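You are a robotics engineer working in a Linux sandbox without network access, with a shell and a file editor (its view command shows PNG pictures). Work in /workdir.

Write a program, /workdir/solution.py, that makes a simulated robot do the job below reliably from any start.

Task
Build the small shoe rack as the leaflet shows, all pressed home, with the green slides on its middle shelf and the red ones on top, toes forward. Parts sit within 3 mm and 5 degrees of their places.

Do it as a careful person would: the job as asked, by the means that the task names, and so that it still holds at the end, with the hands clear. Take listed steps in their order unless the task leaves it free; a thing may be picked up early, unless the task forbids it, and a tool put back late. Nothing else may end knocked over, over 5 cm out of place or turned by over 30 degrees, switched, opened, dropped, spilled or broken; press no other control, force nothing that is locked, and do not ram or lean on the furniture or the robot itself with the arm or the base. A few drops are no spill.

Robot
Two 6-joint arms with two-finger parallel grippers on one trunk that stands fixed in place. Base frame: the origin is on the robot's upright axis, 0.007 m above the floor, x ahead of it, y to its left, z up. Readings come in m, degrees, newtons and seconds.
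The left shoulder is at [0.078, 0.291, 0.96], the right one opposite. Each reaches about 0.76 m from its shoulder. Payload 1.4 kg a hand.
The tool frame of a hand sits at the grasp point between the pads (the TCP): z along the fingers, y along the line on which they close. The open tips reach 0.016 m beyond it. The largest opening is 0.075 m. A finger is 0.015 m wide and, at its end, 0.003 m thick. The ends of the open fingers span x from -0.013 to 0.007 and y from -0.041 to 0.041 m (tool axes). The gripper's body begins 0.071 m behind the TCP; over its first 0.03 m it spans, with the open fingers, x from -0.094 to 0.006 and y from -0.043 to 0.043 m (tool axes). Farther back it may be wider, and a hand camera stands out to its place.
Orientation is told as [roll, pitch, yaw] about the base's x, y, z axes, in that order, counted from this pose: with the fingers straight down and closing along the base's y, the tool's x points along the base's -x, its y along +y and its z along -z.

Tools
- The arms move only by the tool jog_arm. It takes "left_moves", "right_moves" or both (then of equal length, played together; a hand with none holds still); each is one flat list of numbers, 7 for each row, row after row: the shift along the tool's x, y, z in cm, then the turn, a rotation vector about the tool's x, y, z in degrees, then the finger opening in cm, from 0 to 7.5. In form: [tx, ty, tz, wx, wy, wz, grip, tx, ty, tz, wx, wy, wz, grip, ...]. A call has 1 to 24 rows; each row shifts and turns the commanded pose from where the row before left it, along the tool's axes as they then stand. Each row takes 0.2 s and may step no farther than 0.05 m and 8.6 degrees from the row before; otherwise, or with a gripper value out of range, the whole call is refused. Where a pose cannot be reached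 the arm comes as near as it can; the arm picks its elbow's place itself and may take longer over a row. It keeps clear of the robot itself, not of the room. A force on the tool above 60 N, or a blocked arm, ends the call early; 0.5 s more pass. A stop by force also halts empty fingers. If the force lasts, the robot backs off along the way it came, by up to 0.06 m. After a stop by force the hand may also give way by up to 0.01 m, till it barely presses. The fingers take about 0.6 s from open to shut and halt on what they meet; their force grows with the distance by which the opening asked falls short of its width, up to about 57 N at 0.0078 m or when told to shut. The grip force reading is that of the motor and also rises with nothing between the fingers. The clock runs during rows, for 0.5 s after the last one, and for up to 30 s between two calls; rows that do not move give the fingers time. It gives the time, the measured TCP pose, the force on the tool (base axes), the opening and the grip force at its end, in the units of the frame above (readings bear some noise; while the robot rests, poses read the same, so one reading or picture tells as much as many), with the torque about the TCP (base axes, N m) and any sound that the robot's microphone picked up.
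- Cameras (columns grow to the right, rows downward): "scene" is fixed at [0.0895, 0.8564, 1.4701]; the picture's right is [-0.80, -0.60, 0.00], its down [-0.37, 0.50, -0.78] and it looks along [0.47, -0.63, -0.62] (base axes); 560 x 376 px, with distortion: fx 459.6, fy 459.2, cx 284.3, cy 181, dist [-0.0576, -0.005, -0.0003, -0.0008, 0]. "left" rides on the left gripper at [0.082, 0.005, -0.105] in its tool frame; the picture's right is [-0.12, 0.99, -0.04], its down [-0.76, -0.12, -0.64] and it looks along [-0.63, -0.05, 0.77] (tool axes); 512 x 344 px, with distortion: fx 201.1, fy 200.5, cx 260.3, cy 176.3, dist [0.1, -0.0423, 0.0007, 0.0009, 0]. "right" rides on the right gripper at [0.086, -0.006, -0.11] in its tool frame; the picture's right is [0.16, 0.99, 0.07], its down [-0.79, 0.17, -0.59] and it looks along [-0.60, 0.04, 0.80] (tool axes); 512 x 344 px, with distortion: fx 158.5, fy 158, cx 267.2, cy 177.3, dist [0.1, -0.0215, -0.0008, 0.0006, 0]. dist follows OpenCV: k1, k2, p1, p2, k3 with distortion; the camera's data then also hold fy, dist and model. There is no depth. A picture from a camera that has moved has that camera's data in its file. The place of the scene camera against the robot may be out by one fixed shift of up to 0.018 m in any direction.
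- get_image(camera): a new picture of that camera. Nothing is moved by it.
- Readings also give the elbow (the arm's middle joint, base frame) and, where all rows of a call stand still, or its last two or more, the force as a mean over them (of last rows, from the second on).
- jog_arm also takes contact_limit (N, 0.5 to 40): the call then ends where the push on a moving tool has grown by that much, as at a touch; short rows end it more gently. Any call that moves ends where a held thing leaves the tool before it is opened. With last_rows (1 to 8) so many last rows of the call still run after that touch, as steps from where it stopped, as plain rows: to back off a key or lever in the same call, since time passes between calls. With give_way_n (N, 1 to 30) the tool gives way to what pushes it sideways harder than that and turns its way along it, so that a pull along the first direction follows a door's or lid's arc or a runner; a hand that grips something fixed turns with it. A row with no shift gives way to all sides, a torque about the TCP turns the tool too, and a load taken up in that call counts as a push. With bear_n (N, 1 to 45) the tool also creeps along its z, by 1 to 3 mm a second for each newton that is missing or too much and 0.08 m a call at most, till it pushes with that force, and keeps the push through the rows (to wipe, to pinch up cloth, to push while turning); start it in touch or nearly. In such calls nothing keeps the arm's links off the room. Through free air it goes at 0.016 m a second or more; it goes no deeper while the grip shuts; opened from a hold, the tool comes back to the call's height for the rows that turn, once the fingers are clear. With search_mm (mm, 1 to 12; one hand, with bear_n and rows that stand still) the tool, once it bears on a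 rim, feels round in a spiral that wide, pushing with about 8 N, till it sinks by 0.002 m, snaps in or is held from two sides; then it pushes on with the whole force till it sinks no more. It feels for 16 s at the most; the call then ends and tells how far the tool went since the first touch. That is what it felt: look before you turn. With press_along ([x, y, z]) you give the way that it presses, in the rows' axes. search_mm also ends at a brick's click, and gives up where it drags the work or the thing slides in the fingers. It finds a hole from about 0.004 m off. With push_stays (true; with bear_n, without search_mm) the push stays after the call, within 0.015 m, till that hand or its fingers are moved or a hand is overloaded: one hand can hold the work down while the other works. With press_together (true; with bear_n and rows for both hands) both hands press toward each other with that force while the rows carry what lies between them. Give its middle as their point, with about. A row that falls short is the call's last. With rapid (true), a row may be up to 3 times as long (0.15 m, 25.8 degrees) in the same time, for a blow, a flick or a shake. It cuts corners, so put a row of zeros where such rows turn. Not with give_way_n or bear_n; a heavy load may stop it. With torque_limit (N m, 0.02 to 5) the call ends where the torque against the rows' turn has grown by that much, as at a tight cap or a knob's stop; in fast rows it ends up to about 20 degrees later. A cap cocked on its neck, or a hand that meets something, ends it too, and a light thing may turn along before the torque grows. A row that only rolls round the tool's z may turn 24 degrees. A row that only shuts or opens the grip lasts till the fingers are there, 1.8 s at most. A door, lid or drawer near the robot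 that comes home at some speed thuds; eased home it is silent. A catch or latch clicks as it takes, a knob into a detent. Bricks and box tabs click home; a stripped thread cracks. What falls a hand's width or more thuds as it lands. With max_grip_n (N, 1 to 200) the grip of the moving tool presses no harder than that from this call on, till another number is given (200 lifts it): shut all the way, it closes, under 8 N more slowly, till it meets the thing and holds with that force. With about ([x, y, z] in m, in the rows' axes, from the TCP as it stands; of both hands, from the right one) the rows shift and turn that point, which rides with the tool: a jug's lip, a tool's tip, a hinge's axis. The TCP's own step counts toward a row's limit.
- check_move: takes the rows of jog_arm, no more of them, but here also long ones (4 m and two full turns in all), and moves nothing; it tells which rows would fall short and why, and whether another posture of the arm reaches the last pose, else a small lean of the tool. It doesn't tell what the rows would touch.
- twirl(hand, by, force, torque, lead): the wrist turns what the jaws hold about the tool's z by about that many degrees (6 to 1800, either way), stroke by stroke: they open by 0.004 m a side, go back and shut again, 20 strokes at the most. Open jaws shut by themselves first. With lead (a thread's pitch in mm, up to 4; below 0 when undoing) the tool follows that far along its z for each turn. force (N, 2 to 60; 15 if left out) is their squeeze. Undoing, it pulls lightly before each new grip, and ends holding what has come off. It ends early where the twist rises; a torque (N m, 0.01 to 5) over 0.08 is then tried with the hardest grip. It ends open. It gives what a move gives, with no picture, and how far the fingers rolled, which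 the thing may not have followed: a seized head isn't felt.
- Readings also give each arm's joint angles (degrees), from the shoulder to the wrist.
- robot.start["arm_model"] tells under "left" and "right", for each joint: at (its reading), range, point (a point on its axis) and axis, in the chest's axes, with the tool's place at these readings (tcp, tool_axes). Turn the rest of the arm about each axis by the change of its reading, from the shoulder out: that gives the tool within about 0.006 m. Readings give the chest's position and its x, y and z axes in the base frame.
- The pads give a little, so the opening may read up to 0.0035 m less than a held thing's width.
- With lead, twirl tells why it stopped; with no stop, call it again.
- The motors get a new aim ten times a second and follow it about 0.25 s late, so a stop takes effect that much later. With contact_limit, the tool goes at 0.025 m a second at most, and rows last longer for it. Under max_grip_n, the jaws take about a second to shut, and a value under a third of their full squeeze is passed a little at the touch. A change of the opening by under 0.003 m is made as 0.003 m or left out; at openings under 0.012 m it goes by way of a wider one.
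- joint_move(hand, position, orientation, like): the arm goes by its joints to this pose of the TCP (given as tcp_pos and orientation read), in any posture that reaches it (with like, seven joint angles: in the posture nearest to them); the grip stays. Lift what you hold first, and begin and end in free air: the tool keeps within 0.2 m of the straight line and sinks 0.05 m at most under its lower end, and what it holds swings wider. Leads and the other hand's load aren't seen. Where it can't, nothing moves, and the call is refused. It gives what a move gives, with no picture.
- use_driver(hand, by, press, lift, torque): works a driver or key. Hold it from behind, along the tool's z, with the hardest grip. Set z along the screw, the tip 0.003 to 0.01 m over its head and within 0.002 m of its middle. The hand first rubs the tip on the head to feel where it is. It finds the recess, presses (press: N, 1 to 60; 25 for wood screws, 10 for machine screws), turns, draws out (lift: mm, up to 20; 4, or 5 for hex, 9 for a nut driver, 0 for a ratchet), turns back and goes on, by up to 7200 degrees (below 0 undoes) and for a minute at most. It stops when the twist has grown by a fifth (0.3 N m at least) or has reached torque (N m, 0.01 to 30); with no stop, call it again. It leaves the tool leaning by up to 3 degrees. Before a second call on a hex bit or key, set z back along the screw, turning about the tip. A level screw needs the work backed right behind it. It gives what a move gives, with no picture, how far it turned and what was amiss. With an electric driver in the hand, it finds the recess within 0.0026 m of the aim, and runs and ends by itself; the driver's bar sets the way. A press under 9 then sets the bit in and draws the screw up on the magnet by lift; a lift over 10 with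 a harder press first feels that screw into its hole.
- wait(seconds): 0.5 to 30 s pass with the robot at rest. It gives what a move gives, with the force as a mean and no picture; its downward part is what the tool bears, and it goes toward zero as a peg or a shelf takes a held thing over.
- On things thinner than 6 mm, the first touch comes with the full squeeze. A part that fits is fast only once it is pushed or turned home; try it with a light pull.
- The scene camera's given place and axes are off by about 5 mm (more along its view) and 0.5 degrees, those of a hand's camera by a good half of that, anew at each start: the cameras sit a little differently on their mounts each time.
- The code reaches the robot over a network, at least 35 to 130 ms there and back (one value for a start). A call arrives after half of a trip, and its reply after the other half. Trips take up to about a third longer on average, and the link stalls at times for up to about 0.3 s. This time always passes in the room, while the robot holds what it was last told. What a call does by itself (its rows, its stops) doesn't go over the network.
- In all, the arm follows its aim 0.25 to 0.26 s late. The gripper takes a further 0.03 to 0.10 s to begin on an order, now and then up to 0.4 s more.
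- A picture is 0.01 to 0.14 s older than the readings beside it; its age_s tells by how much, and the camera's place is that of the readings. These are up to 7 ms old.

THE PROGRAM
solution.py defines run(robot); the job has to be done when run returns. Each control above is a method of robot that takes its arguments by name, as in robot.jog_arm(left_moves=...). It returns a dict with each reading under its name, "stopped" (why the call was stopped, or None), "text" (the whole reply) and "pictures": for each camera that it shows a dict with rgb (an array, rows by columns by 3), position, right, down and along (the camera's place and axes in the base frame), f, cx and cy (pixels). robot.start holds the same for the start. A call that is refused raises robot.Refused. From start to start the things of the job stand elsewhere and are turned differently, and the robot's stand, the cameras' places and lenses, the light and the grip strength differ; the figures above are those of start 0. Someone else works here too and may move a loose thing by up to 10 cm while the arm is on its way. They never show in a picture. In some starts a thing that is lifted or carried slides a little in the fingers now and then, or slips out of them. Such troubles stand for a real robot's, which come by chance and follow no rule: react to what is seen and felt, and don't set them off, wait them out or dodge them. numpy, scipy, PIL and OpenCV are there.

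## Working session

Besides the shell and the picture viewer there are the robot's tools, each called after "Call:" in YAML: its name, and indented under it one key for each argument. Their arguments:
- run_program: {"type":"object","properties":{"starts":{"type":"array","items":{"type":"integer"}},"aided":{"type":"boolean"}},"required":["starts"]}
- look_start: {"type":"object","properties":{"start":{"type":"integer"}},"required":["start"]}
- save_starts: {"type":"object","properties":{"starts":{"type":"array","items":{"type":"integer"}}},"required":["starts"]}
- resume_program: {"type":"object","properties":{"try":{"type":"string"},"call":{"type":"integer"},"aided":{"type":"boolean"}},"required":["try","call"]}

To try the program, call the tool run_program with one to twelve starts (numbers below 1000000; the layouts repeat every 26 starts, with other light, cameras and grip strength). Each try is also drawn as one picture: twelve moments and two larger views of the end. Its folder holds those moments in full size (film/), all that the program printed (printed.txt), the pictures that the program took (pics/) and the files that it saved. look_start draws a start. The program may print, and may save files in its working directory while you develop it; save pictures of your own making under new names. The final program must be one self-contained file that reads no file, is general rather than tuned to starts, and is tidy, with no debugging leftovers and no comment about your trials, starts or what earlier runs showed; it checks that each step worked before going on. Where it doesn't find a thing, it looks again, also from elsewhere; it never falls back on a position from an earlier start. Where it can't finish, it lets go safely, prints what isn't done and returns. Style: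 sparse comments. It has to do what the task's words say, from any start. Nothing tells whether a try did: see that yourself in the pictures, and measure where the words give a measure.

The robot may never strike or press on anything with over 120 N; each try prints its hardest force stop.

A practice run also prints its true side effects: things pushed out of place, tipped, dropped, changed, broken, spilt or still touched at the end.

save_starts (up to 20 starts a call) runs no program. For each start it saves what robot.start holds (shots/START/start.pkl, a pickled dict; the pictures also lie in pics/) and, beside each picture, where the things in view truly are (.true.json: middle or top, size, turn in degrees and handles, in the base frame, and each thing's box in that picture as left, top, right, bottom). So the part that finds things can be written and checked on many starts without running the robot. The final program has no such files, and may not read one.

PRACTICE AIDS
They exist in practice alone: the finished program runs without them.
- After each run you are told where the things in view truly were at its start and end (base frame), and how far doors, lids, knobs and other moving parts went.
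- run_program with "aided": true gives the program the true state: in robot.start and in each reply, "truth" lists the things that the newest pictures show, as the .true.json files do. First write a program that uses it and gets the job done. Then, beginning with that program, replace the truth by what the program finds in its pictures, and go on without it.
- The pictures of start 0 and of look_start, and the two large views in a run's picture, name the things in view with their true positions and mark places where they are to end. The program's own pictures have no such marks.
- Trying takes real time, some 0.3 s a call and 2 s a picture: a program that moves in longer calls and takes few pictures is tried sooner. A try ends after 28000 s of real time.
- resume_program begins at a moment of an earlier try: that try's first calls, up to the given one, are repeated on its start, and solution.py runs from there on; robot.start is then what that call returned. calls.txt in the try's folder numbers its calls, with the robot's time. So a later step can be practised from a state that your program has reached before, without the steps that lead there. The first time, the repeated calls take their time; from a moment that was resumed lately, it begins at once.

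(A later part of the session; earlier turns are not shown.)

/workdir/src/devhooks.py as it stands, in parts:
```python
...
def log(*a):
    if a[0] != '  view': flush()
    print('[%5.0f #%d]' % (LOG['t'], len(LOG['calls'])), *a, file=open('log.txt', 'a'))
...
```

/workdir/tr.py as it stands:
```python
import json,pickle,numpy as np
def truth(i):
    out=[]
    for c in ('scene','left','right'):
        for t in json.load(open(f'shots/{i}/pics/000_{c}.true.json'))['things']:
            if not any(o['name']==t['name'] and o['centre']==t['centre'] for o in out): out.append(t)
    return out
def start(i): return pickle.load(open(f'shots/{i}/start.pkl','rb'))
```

```bash
cd /workdir && cat > lg.sh <<'E'
# lg.sh run from to [v]
if [ -z "$4" ]; then F="  view"; else F=XXXX; fi
awk -v a=$2 -v b=$3 '{t=substr($0,2,5)+0} t>=a && t<=b' runs/$1/log.txt | grep -v "CHECKPOINT\|$F" | sed -E 's/ (bl|cr|pi)[0-9]\([0-9]+,(0.9|1.0)[^)]*\)//g' | grep -v "view [0-9]* [a-z]* *$" | cut -c1-150
E
chmod +x lg.sh; grep "STEP [56]\|TROUBLE" runs/030_start28/log.txt; awk '/STEP 5 /,0' runs/030_start28/log.txt | grep -v "  view\|CHECKP" | head -42 | cut -c1-130
```

```text
[  375 #272] STEP 5 a green slide
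[  383 #276] TROUBLE the green slide has moved
[  559 #431] TROUBLE the green slide didn't get to its place
[  601 #467] TROUBLE the green slide isn't seen where it should be
[  676 #530] TROUBLE the green slide isn't seen where it should be
[  845 #689] TROUBLE the green slide didn't get to its place
[  887 #726] TROUBLE the green slide isn't seen where it should be
[  973 #798] TROUBLE the green slide isn't seen where it should be
[  375 #272] STEP 5 a green slide
[  380 #273] > take right green slide4 tilt 49
[  383 #276] TROUBLE the green slide has moved
[  383 #276] > recover
[  398 #284] > take right green slide4 tilt 49
[  406 #293] grip miss [0.4 0.7 1.4] [-0.39  0.03  0.15]
[  408 #294] width 0.0464 0.06029382917904238
[  415 #297] slip [-0.3 -0.   0.1] [ 0.02  0.35 -0.01]
[  418 #299] slip [-0.3 -0.   0.1] [0.06 0.48 0.04]
[  420 #301] slip [-4.7  1.3  5.2] [-0.72 -1.58  3.05]
[  420 #301] > watch left  
[  431 #309] seen [-1.7 -1.3  5.4] [-1.7 -2.   5.6] [2.  3.  0.9] aim [0. 0.]
[  435 #312] seen [-1.2 -0.3  2.2] [-1.2 -0.   3.3] [3.  2.3 0.2] aim [0. 0.]
[  438 #315] seen [-0.1 -0.5  3. ] [-0.1 -0.5  2.8] [3.4 2.9 0.7] aim [0. 0.]
[  440 #318] seen [0.7 0.5 3.3] [0.6 0.1 2.6] [2.  1.1 2.4] aim [0. 0.]
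[  443 #321] seen [1.6 1.  3.6] [1.5 0.1 2.1] [-1.   0.5  5. ] aim [0. 0.]
[  443 #321] landed beside
[  446 #324] seen [ 0.6 -2.4  5.7] [0.8 0.1 5.3] [0.1 1.2 0.4] aim [-0.9 -0.6]
[  450 #327] seen [-2.1  0.8  1.2] [-2.1  1.2  2.9] [1.  2.8 0.5] aim [-0.9 -0.6]
[  454 #330] seen [-0.7 -2.   0.4] [-0.4  0.   2.5] [2.4 1.8 2.8] aim [-0.9 -0.6]
[  462 #338] seen [-1.9 -3.2  1.4] [-1.8 -2.4  2.2] [ 2.6  3.6 -0.4] aim [-0.9 -0.6]
[  466 #341] seen [0.2 0.  4.2] [0.3 0.3 4. ] [3.2 2.3 0.4] aim [-0.9 -0.6]
[  468 #344] seen [1.2 0.5 1.9] [1.2 0.2 1.2] [0.9 2.  3.3] aim [-0.9 -0.6]
[  470 #347] seen [2.  0.3 1.5] [2.  0.9 1.1] [0.  1.7 4.4] aim [-0.9 -0.6]
[  470 #347] landed beside
[  473 #350] seen [13.3  1.5  7.2] [13.5 -2.2  0. ] [2.  3.  0.8] aim [-1.  -0.5]
[  478 #353] seen [-16.1  -2.    1.9] [-15.4   1.3   8.7] [1.9 1.7 0.2] aim [-1.  -0.5]
[  482 #356] seen [2.8 3.9 3.9] [ 2.7 -3.2  0.8] [3.2 2.6 1.9] aim [-1.  -0.5]
[  487 #359] seen [-5.8 -1.4  2.9] [-5.7 -0.4  3.4] [2.3 2.1 0.4] aim [-1.  -0.5]
[  490 #360] > watch left  
[  497 #368] seen [-2.4  0.5  2.7] [-2.3  1.8  3.9] [2.8 3.1 1.2] aim [-1.  -0.5]
[  501 #371] seen [-0.6  0.1  3.6] [-0.6  0.5  3.6] [ 3.3  3.1 -0.3] aim [-1.  -0.5]
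[  503 #374] seen [-0.   0.3  1.4] [0.  1.5 1.7] [2.2 2.5 2.1] aim [-1.  -0.5]
[  505 #377] seen [1.1 1.7 1.7] [1.1 2.  0.5] [0.9 1.7 2.8] aim [-1.  -0.5]
[  505 #377] landed beside
[  509 #380] seen [ 0.1 -2.6  2.2] [ 0.1 -2.5  3. ] [3.1 3.2 0.2] aim [-1.1 -0.7]
[  513 #383] seen [-1.1 -1.4  2.7] [-1.1 -1.3  3.1] [3.7 3.9 0. ] aim [-1.1 -0.7]
[  515 #386] seen [ 0.4 -0.5  1.5] [0.4 0.2 0.5] [2.6 1.6 1.3] aim [-1.1 -0.7]
[  517 #389] seen [0.2 0.3 1.9] [0.2 0.2 1.7] [2.1 2.1 1.9] aim [-1.1 -0.7]
[  519 #392] seen [0.7 0.2 2. ] [0.7 0.4 1.8] [0.5 1.2 4.3] aim [-1.1 -0.7]
[  519 #392] landed beside
[  523 #395] seen [-0.5 -1.1  5.9] [-0.4 -0.4  5.5] [-0.7 -0.9 -1.8] aim [-1.1 -0.8]
```

```bash
cd /workdir && head -30 runs/030_start28/log.txt | grep -v "  view" | head -1 | cut -c1-250; ./lg.sh 030_start28 405 480 v | grep view; python - <<'E'
from tr import *
for i in range(40):
    T=[t for t in truth(i) if 'tube block' in t['name'] or 'shelf' in t['name'] or 'slide' in t['name']];z=np.median([t['foot_top_z'][0] for t in T])
    for t in T:
        if abs(t['foot_top_z'][0]-z)>.0011 or t['tilt']: print(i,z,t)
E
```

```text
[   28 #15] blu [ 1. -2.  2.] -0.6 | cre [ 2. -2.  2.] 0.0 | pin [0. 0. 5.] -0.0 | tub [ 2. -1.  1.] 0.2 | gre [-1.  1.  1.] 0.4 | gre [1. 1. 1.] 0.6 | red [ 2. -3.  0.] -0.2 | red [ 3. -2.  0.] -0.1 1.0729754735246861
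[  406 #293]   view 141 right gr4(35,0.70,0.3)
[  406 #293]   view 142 scene gr4(34,0.74,0.2)
[  415 #297]   view 143 right cr1(287,0.74,2.4) gr4(21,0.60,0.6)
[  418 #299]   view 144 right bl0(73,0.74,0.8) gr4(21,0.60,0.3)
[  420 #301]   view 145 right cr1(467,0.89,2.9) !gr4(13,0.35,0.2) !gr4(18,0.49,0.4) gr4(24,0.65,1.4) !gr4(32,0.76,1.8)
[  426 #305]   view 146 left cr1(234,0.78,0.9) gr4(97,0.92,1.6) gr4(94,0.89,0.9) gr4(94,0.89,0.6)
[  426 #305]   view 147 right cr1(454,0.85,1.0) gr4(23,0.64,2.0) !gr4(17,0.46,2.0) gr4(25,0.66,2.3)
[  431 #309]   view 149 right cr1(249,0.82,1.1) !gr4(19,0.51,1.4) !gr4(18,0.45,1.0) gr4(28,0.67,2.2) !gr4(28,0.67,1.4)
[  431 #309]   view 150 left gr4(76,0.73,1.0) gr4(79,0.77,0.5) !gr4(33,0.31,0.9) !gr4(80,0.78,0.3)
[  435 #312]   view 151 right cr1(228,0.82,1.3) !gr4(14,0.38,1.0) !gr4(20,0.56,0.9) gr4(26,0.62,1.4) !gr4(30,0.73,1.5)
[  435 #312]   view 152 left gr4(80,0.78,1.0) gr4(85,0.83,0.5) !gr4(55,0.52,3.9) gr4(85,0.83,0.3)
[  438 #315]   view 153 right cr1(225,0.82,1.1) !gr4(14,0.40,1.9) !gr4(17,0.46,1.2) gr4(24,0.62,2.1) !gr4(23,0.59,1.4)
[  438 #315]   view 154 left gr4(85,0.83,0.3) gr4(85,0.83,0.2) !gr4(28,0.27,0.9) gr4(86,0.84,0.3)
[  440 #318]   view 155 right cr1(211,0.78,0.9) !gr4(10,0.27,1.3) !gr4(17,0.47,1.3) gr4(31,0.79,2.0) !gr4(30,0.79,1.3)
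[  440 #318]   view 156 left gr4(86,0.84,0.3) gr4(87,0.85,0.2) !gr4(31,0.30,1.6) gr4(86,0.85,0.2)
[  443 #321]   view 157 right cr1(199,0.77,1.4) !gr4(13,0.38,1.3) !gr4(20,0.56,1.2) gr4(30,0.77,2.1) !gr4(27,0.69,1.5)
[  443 #321]   view 158 left gr4(82,0.81,0.3) gr4(81,0.80,0.2) !gr4(31,0.29,0.9) gr4(81,0.80,0.1)
[  446 #324]   view 159 right cr1(266,0.86,1.2) !gr4(10,0.29,1.3) !gr4(21,0.58,1.5) gr4(24,0.67,0.8) !gr4(28,0.68,1.7)
[  446 #324]   view 160 left cr1(265,0.89,0.2) gr4(76,0.75,0.6) gr4(76,0.75,0.3) gr4(69,0.67,0.7) !gr4(78,0.77,0.2)
[  450 #327]   view 161 right cr1(219,0.79,0.9) !gr4(18,0.51,0.3) !gr4(20,0.56,0.4) gr4(24,0.60,0.6) !gr4(27,0.69,1.3)
[  450 #327]   view 162 left gr4(71,0.69,0.4) gr4(81,0.79,1.0) gr4(65,0.63,1.3) gr4(85,0.83,0.4)
[  454 #330]   view 163 right cr1(200,0.78,0.9) !gr4(6,0.17,1.6) !gr4(19,0.51,1.0) !gr4(21,0.53,1.9) !gr4(29,0.72,1.3)
[  454 #330]   view 164 left gr4(76,0.75,0.4) gr4(77,0.75,0.3) gr4(81,0.79,0.4) !gr4(81,0.79,0.4)
[  457 #334]   view 165 left cr1(230,0.80,0.2) gr4(75,0.74,0.7) gr4(79,0.77,0.6) !gr4(81,0.79,0.5)
[  457 #334]   view 166 right cr1(360,0.84,1.1) !gr4(12,0.33,1.1) !gr4(8,0.21,0.6) !gr4(25,0.69,0.6)
[  462 #338]   view 168 right cr1(196,0.79,0.4) !gr4(18,0.47,2.5) !gr4(19,0.56,1.2) gr4(24,0.65,0.7) !gr4(27,0.66,1.6)
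[  462 #338]   view 169 left gr4(84,0.82,0.5) gr4(84,0.82,0.2) gr4(66,0.63,0.7) gr4(88,0.86,0.2)
[  466 #341]   view 170 right cr1(212,0.81,0.2) !gr4(14,0.39,1.5) !gr4(14,0.40,1.4) gr4(27,0.68,2.4) !gr4(28,0.70,1.5)
[  466 #341]   view 171 left gr4(81,0.79,0.5) gr4(82,0.80,0.2) !gr4(20,0.19,1.0) !gr4(81,0.79,0.1)
[  468 #344]   view 172 right cr1(176,0.76,1.0) !gr4(13,0.37,1.3) !gr4(14,0.41,0.9) !gr4(23,0.59,2.0) !gr4(24,0.62,0.5)
[  468 #344]   view 173 left gr4(78,0.76,0.4) gr4(80,0.78,0.2) gr4(80,0.78,0.1) !gr4(81,0.79,0.1)
[  470 #347]   view 174 right cr1(172,0.76,1.0) !gr4(13,0.38,1.0) !gr4(18,0.49,1.1) gr4(26,0.72,1.0) gr4(22,0.81,1.5)
[  470 #347]   view 175 left gr4(85,0.83,0.3) gr4(87,0.84,0.2) gr4(72,0.71,2.0) !gr4(44,0.42,1.2)
[  473 #350]   view 176 right cr1(178,0.77,0.7) !gr4(15,0.44,1.2) gr4(24,0.65,2.1) gr4(27,0.71,2.0) !gr4(32,0.78,1.4)
[  473 #350]   view 177 left gr4(76,0.74,0.6) !gr4(60,0.59,1.0) !gr4(34,0.33,1.3) !gr4(64,0.73,0.2)
[  478 #353]   view 178 right cr1(266,0.81,0.5) gr4(25,0.64,0.8) gr4(30,0.75,0.9) !gr4(15,0.44,1.6) !gr4(11,0.31,0.9)
[  478 #353]   view 179 left !gr4(24,0.22,0.1) !gr4(45,0.43,2.8) gr4(91,0.88,2.2) gr4(92,0.89,1.3)
2 0.747 {'name': 'small pink shelf', 'centre': [0.446, -0.292, 0.758], 'size': [0.323, 0.162, 0.032], 'yaw': -180.0, 'tilt': 2, 'foot_top_z': [0.736, 0.781], 'box': [309, 84, 431, 168]}
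3 0.744 {'name': 'small cream shelf', 'centre': [0.384, 0.426, 0.755], 'size': [0.322, 0.161, 0.032], 'yaw': 7.0, 'tilt': 2, 'foot_top_z': [0.732, 0.778], 'box': [195, 210, 333, 320]}
5 0.749 {'name': 'small cream shelf', 'centre': [0.478, 0.205, 0.759], 'size': [0.298, 0.149, 0.03], 'yaw': -13.0, 'tilt': 2, 'foot_top_z': [0.737, 0.78], 'box': [220, 214, 339, 287]}
6 0.76 {'name': 'small cream shelf', 'centre': [0.364, 0.323, 0.769], 'size': [0.286, 0.143, 0.029], 'yaw': 171.0, 'tilt': 2, 'foot_top_z': [0.749, 0.79], 'box': [240, 221, 350, 300]}
12 0.758 {'name': 'small pink shelf', 'centre': [0.454, -0.314, 0.768], 'size': [0.311, 0.155, 0.031], 'yaw': -163.0, 'tilt': 2, 'foot_top_z': [0.747, 0.79], 'box': [326, 126, 413, 171]}
28 0.747 {'name': 'small pink shelf', 'centre': [0.445, -0.292, 0.758], 'size': [0.323, 0.162, 0.032], 'yaw': -180.0, 'tilt': 2, 'foot_top_z': [0.736, 0.781], 'box': [356, 153, 417, 259]}
29 0.744 {'name': 'small cream shelf', 'centre': [0.384, 0.426, 0.755], 'size': [0.322, 0.161, 0.032], 'yaw': 7.0, 'tilt': 2, 'foot_top_z': [0.732, 0.778], 'box': [189, 187, 332, 294]}
31 0.749 {'name': 'small cream shelf', 'centre': [0.478, 0.205, 0.759], 'size': [0.298, 0.149, 0.03], 'yaw': -13.0, 'tilt': 2, 'foot_top_z': [0.737, 0.78], 'box': [225, 225, 349, 298]}
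32 0.76 {'name': 'small cream shelf', 'centre': [0.364, 0.323, 0.769], 'size': [0.286, 0.143, 0.029], 'yaw': 171.0, 'tilt': 2, 'foot_top_z': [0.749, 0.79], 'box': [255, 214, 370, 290]}
38 0.758 {'name': 'small pink shelf', 'centre': [0.454, -0.314, 0.768], 'size': [0.311, 0.155, 0.031], 'yaw': -163.0, 'tilt': 2, 'foot_top_z': [0.747, 0.79], 'box': [341, 118, 438, 232]}
```

```bash
cd /workdir && ls && wc -l src/*.py && cat src/job.py
```

```text
build.py
dev.py
ed.py
lg.sh
mock.py
mockall.sh
mv.py
off.py
old
pics
runs
sheet.py
shots
solution.py
src
start0
t1.py
t10.py
t11.py
t12.py
t13.py
t14.py
t15.py
t16.py
t17.py
t2.py
t3.py
t4.py
t5.py
t6.py
t7.py
t8.py
t9.py
tr.py
v
x1.py
x2.py
   203 src/arms.py
   167 src/cam.py
    96 src/devhooks.py
   186 src/eyes.py
   327 src/job.py
   197 src/kin.py
   226 src/plan.py
   183 src/shapes.py
   439 src/world.py
  2024 total


# ---------------------------------------------------------------- the job

PARKED = {"left": pose(tool_axes(40, 28), (0.22, 0.43, 1.05)), "right": pose(tool_axes(0, 28), (0.26, -0.31, 1.05))}
RAISED = {hand: pose(tool_axes(5 * side, 72), (0.3, 0.32 * side, 1.28)) for hand, side in SIDE.items()}


class Landings:
    """Learns from missed landings how the arm drifts as it sinks, and where a hole that is known so roughly may yet be."""

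    def __init__(self, rng, doubt):
        self.holes, self.odds = rng.normal(0, doubt, (300, 2)), np.ones(300)
        self.spot = self.aim = np.zeros(2)
        self.drifts = [np.zeros(2)]

    def chance(self, spot):
        return np.exp(-(length(self.holes - spot[..., None, :]) / 0.0011) ** 2)

    def missed(self, start, end):
        self.drifts.append(np.clip(0.7 * (end - start), -0.002, 0.002))
        self.odds *= 1 - 0.85 * self.chance(start + self.drifts[-1])
        self.spot = self.holes[np.argmax(self.chance(self.holes) @ self.odds)]
        self.aim = self.spot - np.sum(self.drifts, 0) / (len(self.drifts) - 0.7)


class Job:
    def __init__(self, robot):
        self.world = World(robot.start)
        self.arms = Arms(robot, self.world)
        self.eyes = Eyes(robot, self.world, self.arms)
        self.planner = Planner(self.world)

    def park(self, hand):
        carried = self.world.held(OTHER[hand])
        goal = (RAISED if carried and carried.shape is SHELF else PARKED)[hand]
        if gap(self.world.hand(hand), goal)[0] > 0.03:
            self.arms.opening[hand] = OPEN
            self.arms.travel(hand, goal)

    def watch(self, hand, things, spots):
        vantage = self.eyes.vantage(hand, things, spots)
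        if vantage is not None:
            self.arms.opening[hand] = OPEN
            self.arms.travel(hand, vantage)

    def take(self, hand, thing, grip):
        """Closes the hand on a thing."""
        world, arms = self.world, self.arms
        company = [world.block, thing] if thing.parent is world.block else [thing]
        cameras = [hand] + [other for other in SIDE if other == thing.parent] + ["scene"]
        planned = world.place(thing) @ grip.T

        def goal():
            return world.place(thing) @ grip.T

        arms.opening[hand] = grip.opening
        arms.travel(hand, arms.standoff(hand, planned, 0.05))
        for distance, stride in ((0.035, 0.015), (0, 0.008)):
            self.eyes.confirm(cameras, company)
            if gap(planned, goal())[0] > 0.02:
                raise Trouble(f"the {thing.name} has moved")
            arms.opening[hand] = self.planner.opening(hand, thing, grip)
            arms.glide(hand, backed(goal(), distance), stride)
        self.eyes.look(cameras, company)
        log("grip miss", pd(inv(goal()) @ world.hand(hand)))
        if gap(goal(), world.hand(hand))[0] > 0.002:
            arms.glide(hand, goal(), 0.004)
        arms.grip(hand, 0, 25 if thing.shape is SLIDE else 200)
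        log("width", world.width[hand], grip.width)
        if not 0.75 * grip.width - 0.002 < world.width[hand] < 1.1 * grip.width + 0.002:
            world.attach(thing, None if thing.parent is world.block else thing.parent)
            raise Trouble(f"the fingers missed the {thing.name}")
        if thing.shape is SLIDE:
            thing.squash = min(world.width[hand] / grip.width, 1)
        world.attach(thing, hand)
        world.loosen(thing, spread([0.5, 2, 0.5], [2, 0.5, 2]), world.hand(hand))
        world.assume(lambda X: untwist(world.relative(thing, hand, X) @ grip.T)[:, 1::2], spread(0.4, 0.7)[1::2])

    def fetch(self, hand, thing, grip):
        self.park(OTHER[hand])
        self.take(hand, thing, grip)
        self.arms.back_off(hand, 0.04, UP)

    def carrying(self, hand, place):
        """The hand's pose at which what it holds has this place."""
        return place @ inv(self.world.relative(self.world.held(hand), hand))

    def carry(self, hand, place, height):
        """Takes what the hand holds to some height over a place; ends early, telling False, if it slides in the fingers."""
        world, thing = self.world, self.world.held(hand)
        held = world.relative(thing, hand)

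        def steady():
            self.eyes.look([hand, "scene"] if thing.shape is SHELF else [hand], [thing])
            log("slip", pd(world.relative(thing, hand) @ inv(held)))
            far, turn = gap(inv(held), inv(world.relative(thing, hand)))
            return far < 0.008 and turn < 5

        return self.arms.travel(hand, self.arms.standoff(hand, self.carrying(hand, place), height, UP), steady)

    def release(self, hand, parent=None):
        world, thing = self.world, self.world.held(hand)
        if thing:
            world.attach(thing, parent)
            world.loosen(thing, spread(1.5, 1.5))
        self.arms.grip(hand, min(world.width[hand] + 0.015, OPEN))
        self.arms.back_off(hand, 0.04)

    def hand_over(self, giver, goal):
        thing = self.world.held(giver)
        place, grip = self.planner.meeting(giver, goal)
        if self.carry(giver, place, 0):
            self.take(OTHER[giver], thing, grip)
            self.release(giver)

    def put_down(self, hand, goal=None):
        place = self.planner.station(hand, goal)
        if self.carry(hand, place, 0.03):
            self.arms.glide(hand, self.carrying(hand, place), 0.01)
            self.release(hand)

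    def bring(self, things, parent, T):
        """Brings one of the things over pose T in the parent; tells the hand and the pose for the way round it is held."""
        world, planner = self.world, self.planner
        for _ in range(12):
            goal = world.within(parent, T)
            hand = next((hand for hand in SIDE if world.held(hand)), None)
            if hand is None:
                self.fetch(*planner.pick(things, goal))
                continue
            things = [world.held(hand)]
            self.park(OTHER[hand])
            way = planner.delivery(hand, goal)
            if way is None:
                (self.hand_over if things[0].shape is SHELF else self.put_down)(hand, goal)
            elif self.carry(hand, world.within(parent, T @ way), 0.035):
                return hand, T @ way
        raise Trouble(f"no grip suits the {things[0].name}")

    def miss(self, thing, parent, T, spots, X=None):
        """How far the thing's spots lie from where they would at pose T in the parent."""
        return apply(self.world.place(thing, X) - self.world.within(parent, T, X), spots * self.world.size)

    def lower(self, hand, parent, T, spots, depth, play):
        """Sets what the hand holds down at pose T, where its spots go in by depth if they are no farther off than play."""
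        world, arms, thing = self.world, self.arms, self.world.held(hand)
        T, landings = shift(z=depth) @ T, Landings(world.rng, 0.0014 if depth else 0)

        def goal(height):
            return self.carrying(hand, shift(*landings.aim, height) @ world.within(parent, T))

        def look():
            self.eyes.look([hand, OTHER[hand]], [parent, thing])
            miss = self.miss(thing, parent, T, spots)
            log("seen", *mm(miss), arms.force[hand], "aim", mm(landings.aim))
            return miss[:, :2], miss[:, 2]

        def arrived():
            if depth:
                return heights.max() < -depth * world.size / 2 and length(aside).max() < 0.0035
            return heights.mean() < 0.001 and length(aside).max() < play + 0.0003

        for turn in range(4):
            if turn % 2 == 0:
                self.watch(OTHER[hand], [parent, thing], apply(world.within(parent, T), spots * world.size) + 0.01 * UP)
            self.eyes.confirm([OTHER[hand], hand, "scene"], [parent, thing])
            arms.glide(hand, goal(0.014))
            for n in range(6):
                arms.approach(hand, goal(0.003 if n else 0.006), 0.008 * UP, n > 0)
                (aside, heights), free = look(), arms.force[hand][2]
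                start, play = aside, play + 0.00005
                if length(aside - landings.aim).max() > play and heights.max() > -0.002:
                    continue
                for _ in range(3):
                    arms.sink(hand, heights.mean() + 0.001 + depth * (0.33 if heights.max() > -0.002 else 0.8))
                    aside, heights = look()
                    if arrived():
                        return
                    astray = length(aside - landings.spot).max() > (play if heights.max() > -0.002 else 0.0035)
                    if astray or arms.force[hand][2] > free + 7:
                        break
                landings.missed(start.mean(0), aside.mean(0))
                log("landed beside")
                if thing.shape is TUBE and arms.force[hand][2] > free + 2.5:
                    world.assume(lambda X: self.miss(thing, parent, T, spots, X)[..., 2], [0.0012])
                if arms.force[hand][2] > free + 7:
                    break
            arms.glide(hand, shift(z=0.02 - heights.min()) @ world.hand(hand), 0.008)
        raise Trouble(f"the {thing.name} didn't get to its place")

    def push(self, thing, spots):
        """Presses a part home with the shut fingers, a hand on each spot."""
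        world, arms = self.world, self.arms
        pushes = self.planner.pushes(thing, apply(world.place(thing), spots * world.size))
        for hand in SIDE:
            self.park(hand)
        for hand, T, _ in pushes:
            log("push", hand, 180 - tilt_of(T), _)
            arms.opening[hand] = 0
            arms.travel(hand, arms.standoff(hand, world.place(thing) @ T, 0.03, UP))
            self.eyes.confirm([hand, "scene"], [thing])
            arms.glide(hand, shift(z=0.014) @ world.place(thing) @ T)
            for again in (False, True, True):
                over = shift(z=0.005) @ world.place(thing) @ T
                if not again or gap(over, world.hand(hand))[0] > 0.002:
                    arms.approach(hand, over, 0.008 * UP, again)
                    self.eyes.look([hand], [thing])
            log("push miss", pd(inv(shift(z=0.005) @ world.place(thing) @ T) @ world.hand(hand)))
            arms.sink(hand, (world.hand(hand) - world.place(thing) @ T)[2, 3])
        arms.press({hand: apply(world.hand(hand), contact) for hand, _, contact in pushes}, 19 if len(spots) > 1 else 24)
        world.stir(thing.root(), 1.5, 0.5)
        for hand, _, _ in pushes:
            arms.back_off(hand, 0.03, UP)

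    def fit(self, things, parent, home, spots, tops):
        """Puts one of the things at pose home, where it enters at its spots, and presses on its tops till it snaps in."""
        world, arms = self.world, self.arms
        thing = next((thing for thing in things if thing.parent is parent), None)
        if thing is None:
            hand, T = self.bring(things, parent, home)
            thing, spots = world.held(hand), apply(inv(T) @ home, spots)
            self.lower(hand, parent, T, spots, SOCKET_DEPTH, 0.001 if thing.shape is TUBE else 0.0008)
            if thing.shape is TUBE:
                arms.press({hand: world.hand(hand)[:3, 3]}, 19)
                world.stir(parent.root(), 1.5, 0.5)
                if not arms.snaps:
                    self.eyes.confirm([OTHER[hand], hand], [parent, thing])
                    log("after pressing", mm(self.miss(thing, parent, T, spots)))
                    if length(self.miss(thing, parent, T, spots) / [0.0025, 0.0025, 0.008]) > 1:
                        arms.back_off(hand, 0.03, UP)
                        raise Trouble("the tube isn't in its socket")
            world.put(thing, parent, home, spread([0.3, 0.3, 1.5], 0.3 if arms.snaps else 1))
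            self.release(hand)
        if not arms.snaps:
            self.push(thing, tops)
        if not arms.snaps:
            raise Trouble(f"the {thing.name} didn't snap in")
        world.put(thing, parent, home, spread(0.3, 0.15))
        thing.done = True

    def set_tube(self, shelf, corner):
        tubes = [tube for tube in self.world.tubes if not tube.done]
        if self.world.relative(self.world.shelves[1], self.world.block)[0, 3] > 0:
            tubes.reverse()  # the block is emptied from the side where the next shelf lies
        self.fit(tubes, shelf, self.world.facing(shelf) @ shift(*corner - SOCKET_DEPTH * UP), 0 * UP[None], TUBE_LENGTH * UP[None])

    def set_shelf(self, shelf, below):
        self.fit([shelf], below, self.world.facing(below) @ shift(z=STOREY), CORNERS - SHELF_HEIGHT * UP, HUBS)

    def set_slide(self, colour, shelf, side):
        world = self.world
        slides = [slide for slide in world.slides if slide.colour == colour and not slide.done]
        home = world.facing(shelf) @ pose(rz(-90), (side * SLIDE_AT, 0, 0))
        hand = self.bring([slide for slide in slides if slide.parent is shelf] or slides, shelf, home)[0]
        slide = world.held(hand)
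        self.lower(hand, shelf, home, np.array([[-0.03, 0, 0], [0.03, 0, 0]]), 0, 0.0011)
        self.release(hand, shelf)
        world.assume(lambda X: untwist(inv(home) @ world.relative(slide, shelf, X))[:, 2:5], spread(0.4, 0.5)[2:5])
        self.eyes.confirm([hand, OTHER[hand], "scene"], [shelf, slide])
        off = untwist(inv(home) @ world.relative(slide, shelf))
        log("slide off", pd(twist(off)))
        if length(off[:2]) > 0.002 or length(off[3:]) > np.radians(3.5):
            raise Trouble(f"the {slide.name} lies off its place")
        slide.done = True

    def steps(self):
        world = self.world
        blue, cream, pink = world.shelves

        def reach(spot):
            return min(length(apply(world.place(blue) @ world.facing(blue), spot) - arm_base(hand)) for hand in SIDE)

        for below, above, colour in ((blue, cream, "green"), (cream, pink, "red")):
            for corner in sorted(CORNERS, key=lambda corner: (-corner[1], -reach(corner))):
                yield f"a tube on the {below.name}", self.set_tube, (below, corner)
            yield f"the {above.name}", self.set_shelf, (above, below)
            for side in sorted((1, -1), key=lambda side: -reach([side * SLIDE_AT, 0, 0])):
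                yield f"a {colour} slide", self.set_slide, (colour, above, side)

    def recover(self):
        """Frees the hands and finds out how things stand."""
        world, arms = self.world, self.arms
        for hand in SIDE:
            thing = world.held(hand)
            if thing and world.width[hand] < 0.003:
                thing.parent = thing.T = None
            with contextlib.suppress(Trouble):
                if world.held(hand) or arms.opening[hand]:
                    arms.back_off(hand, 0, UP if thing else None)
                else:
                    self.release(hand)
        self.eyes.review()

    def attempt(self, step, *arguments):
        self.arms.snaps = 0
        for _ in range(7):
            try:
                return step(*arguments)
            except Trouble:
                log("TROUBLE", sys.exc_info()[1])
                self.recover()
        step(*arguments)

    def let_go(self):
        for hand in SIDE:
            for _ in range(3):
                with contextlib.suppress(Trouble):
                    if self.world.held(hand):
                        self.put_down(hand)
            with contextlib.suppress(Trouble):
                if not self.world.held(hand):
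                    self.park(hand)


def run(robot):
    job, left = Job(robot), ["the whole rack"]
    try:
        job.eyes.survey()
        steps = list(job.steps())
        for n, (_, step, arguments) in enumerate(steps):
            left = [name for name, _, _ in steps[n:]]
            job.attempt(step, *arguments)
    except Trouble as trouble:
        print(f"Stopped because {trouble}. Not done: {', '.join(left)}.")
    finally:
        job.let_go()
```

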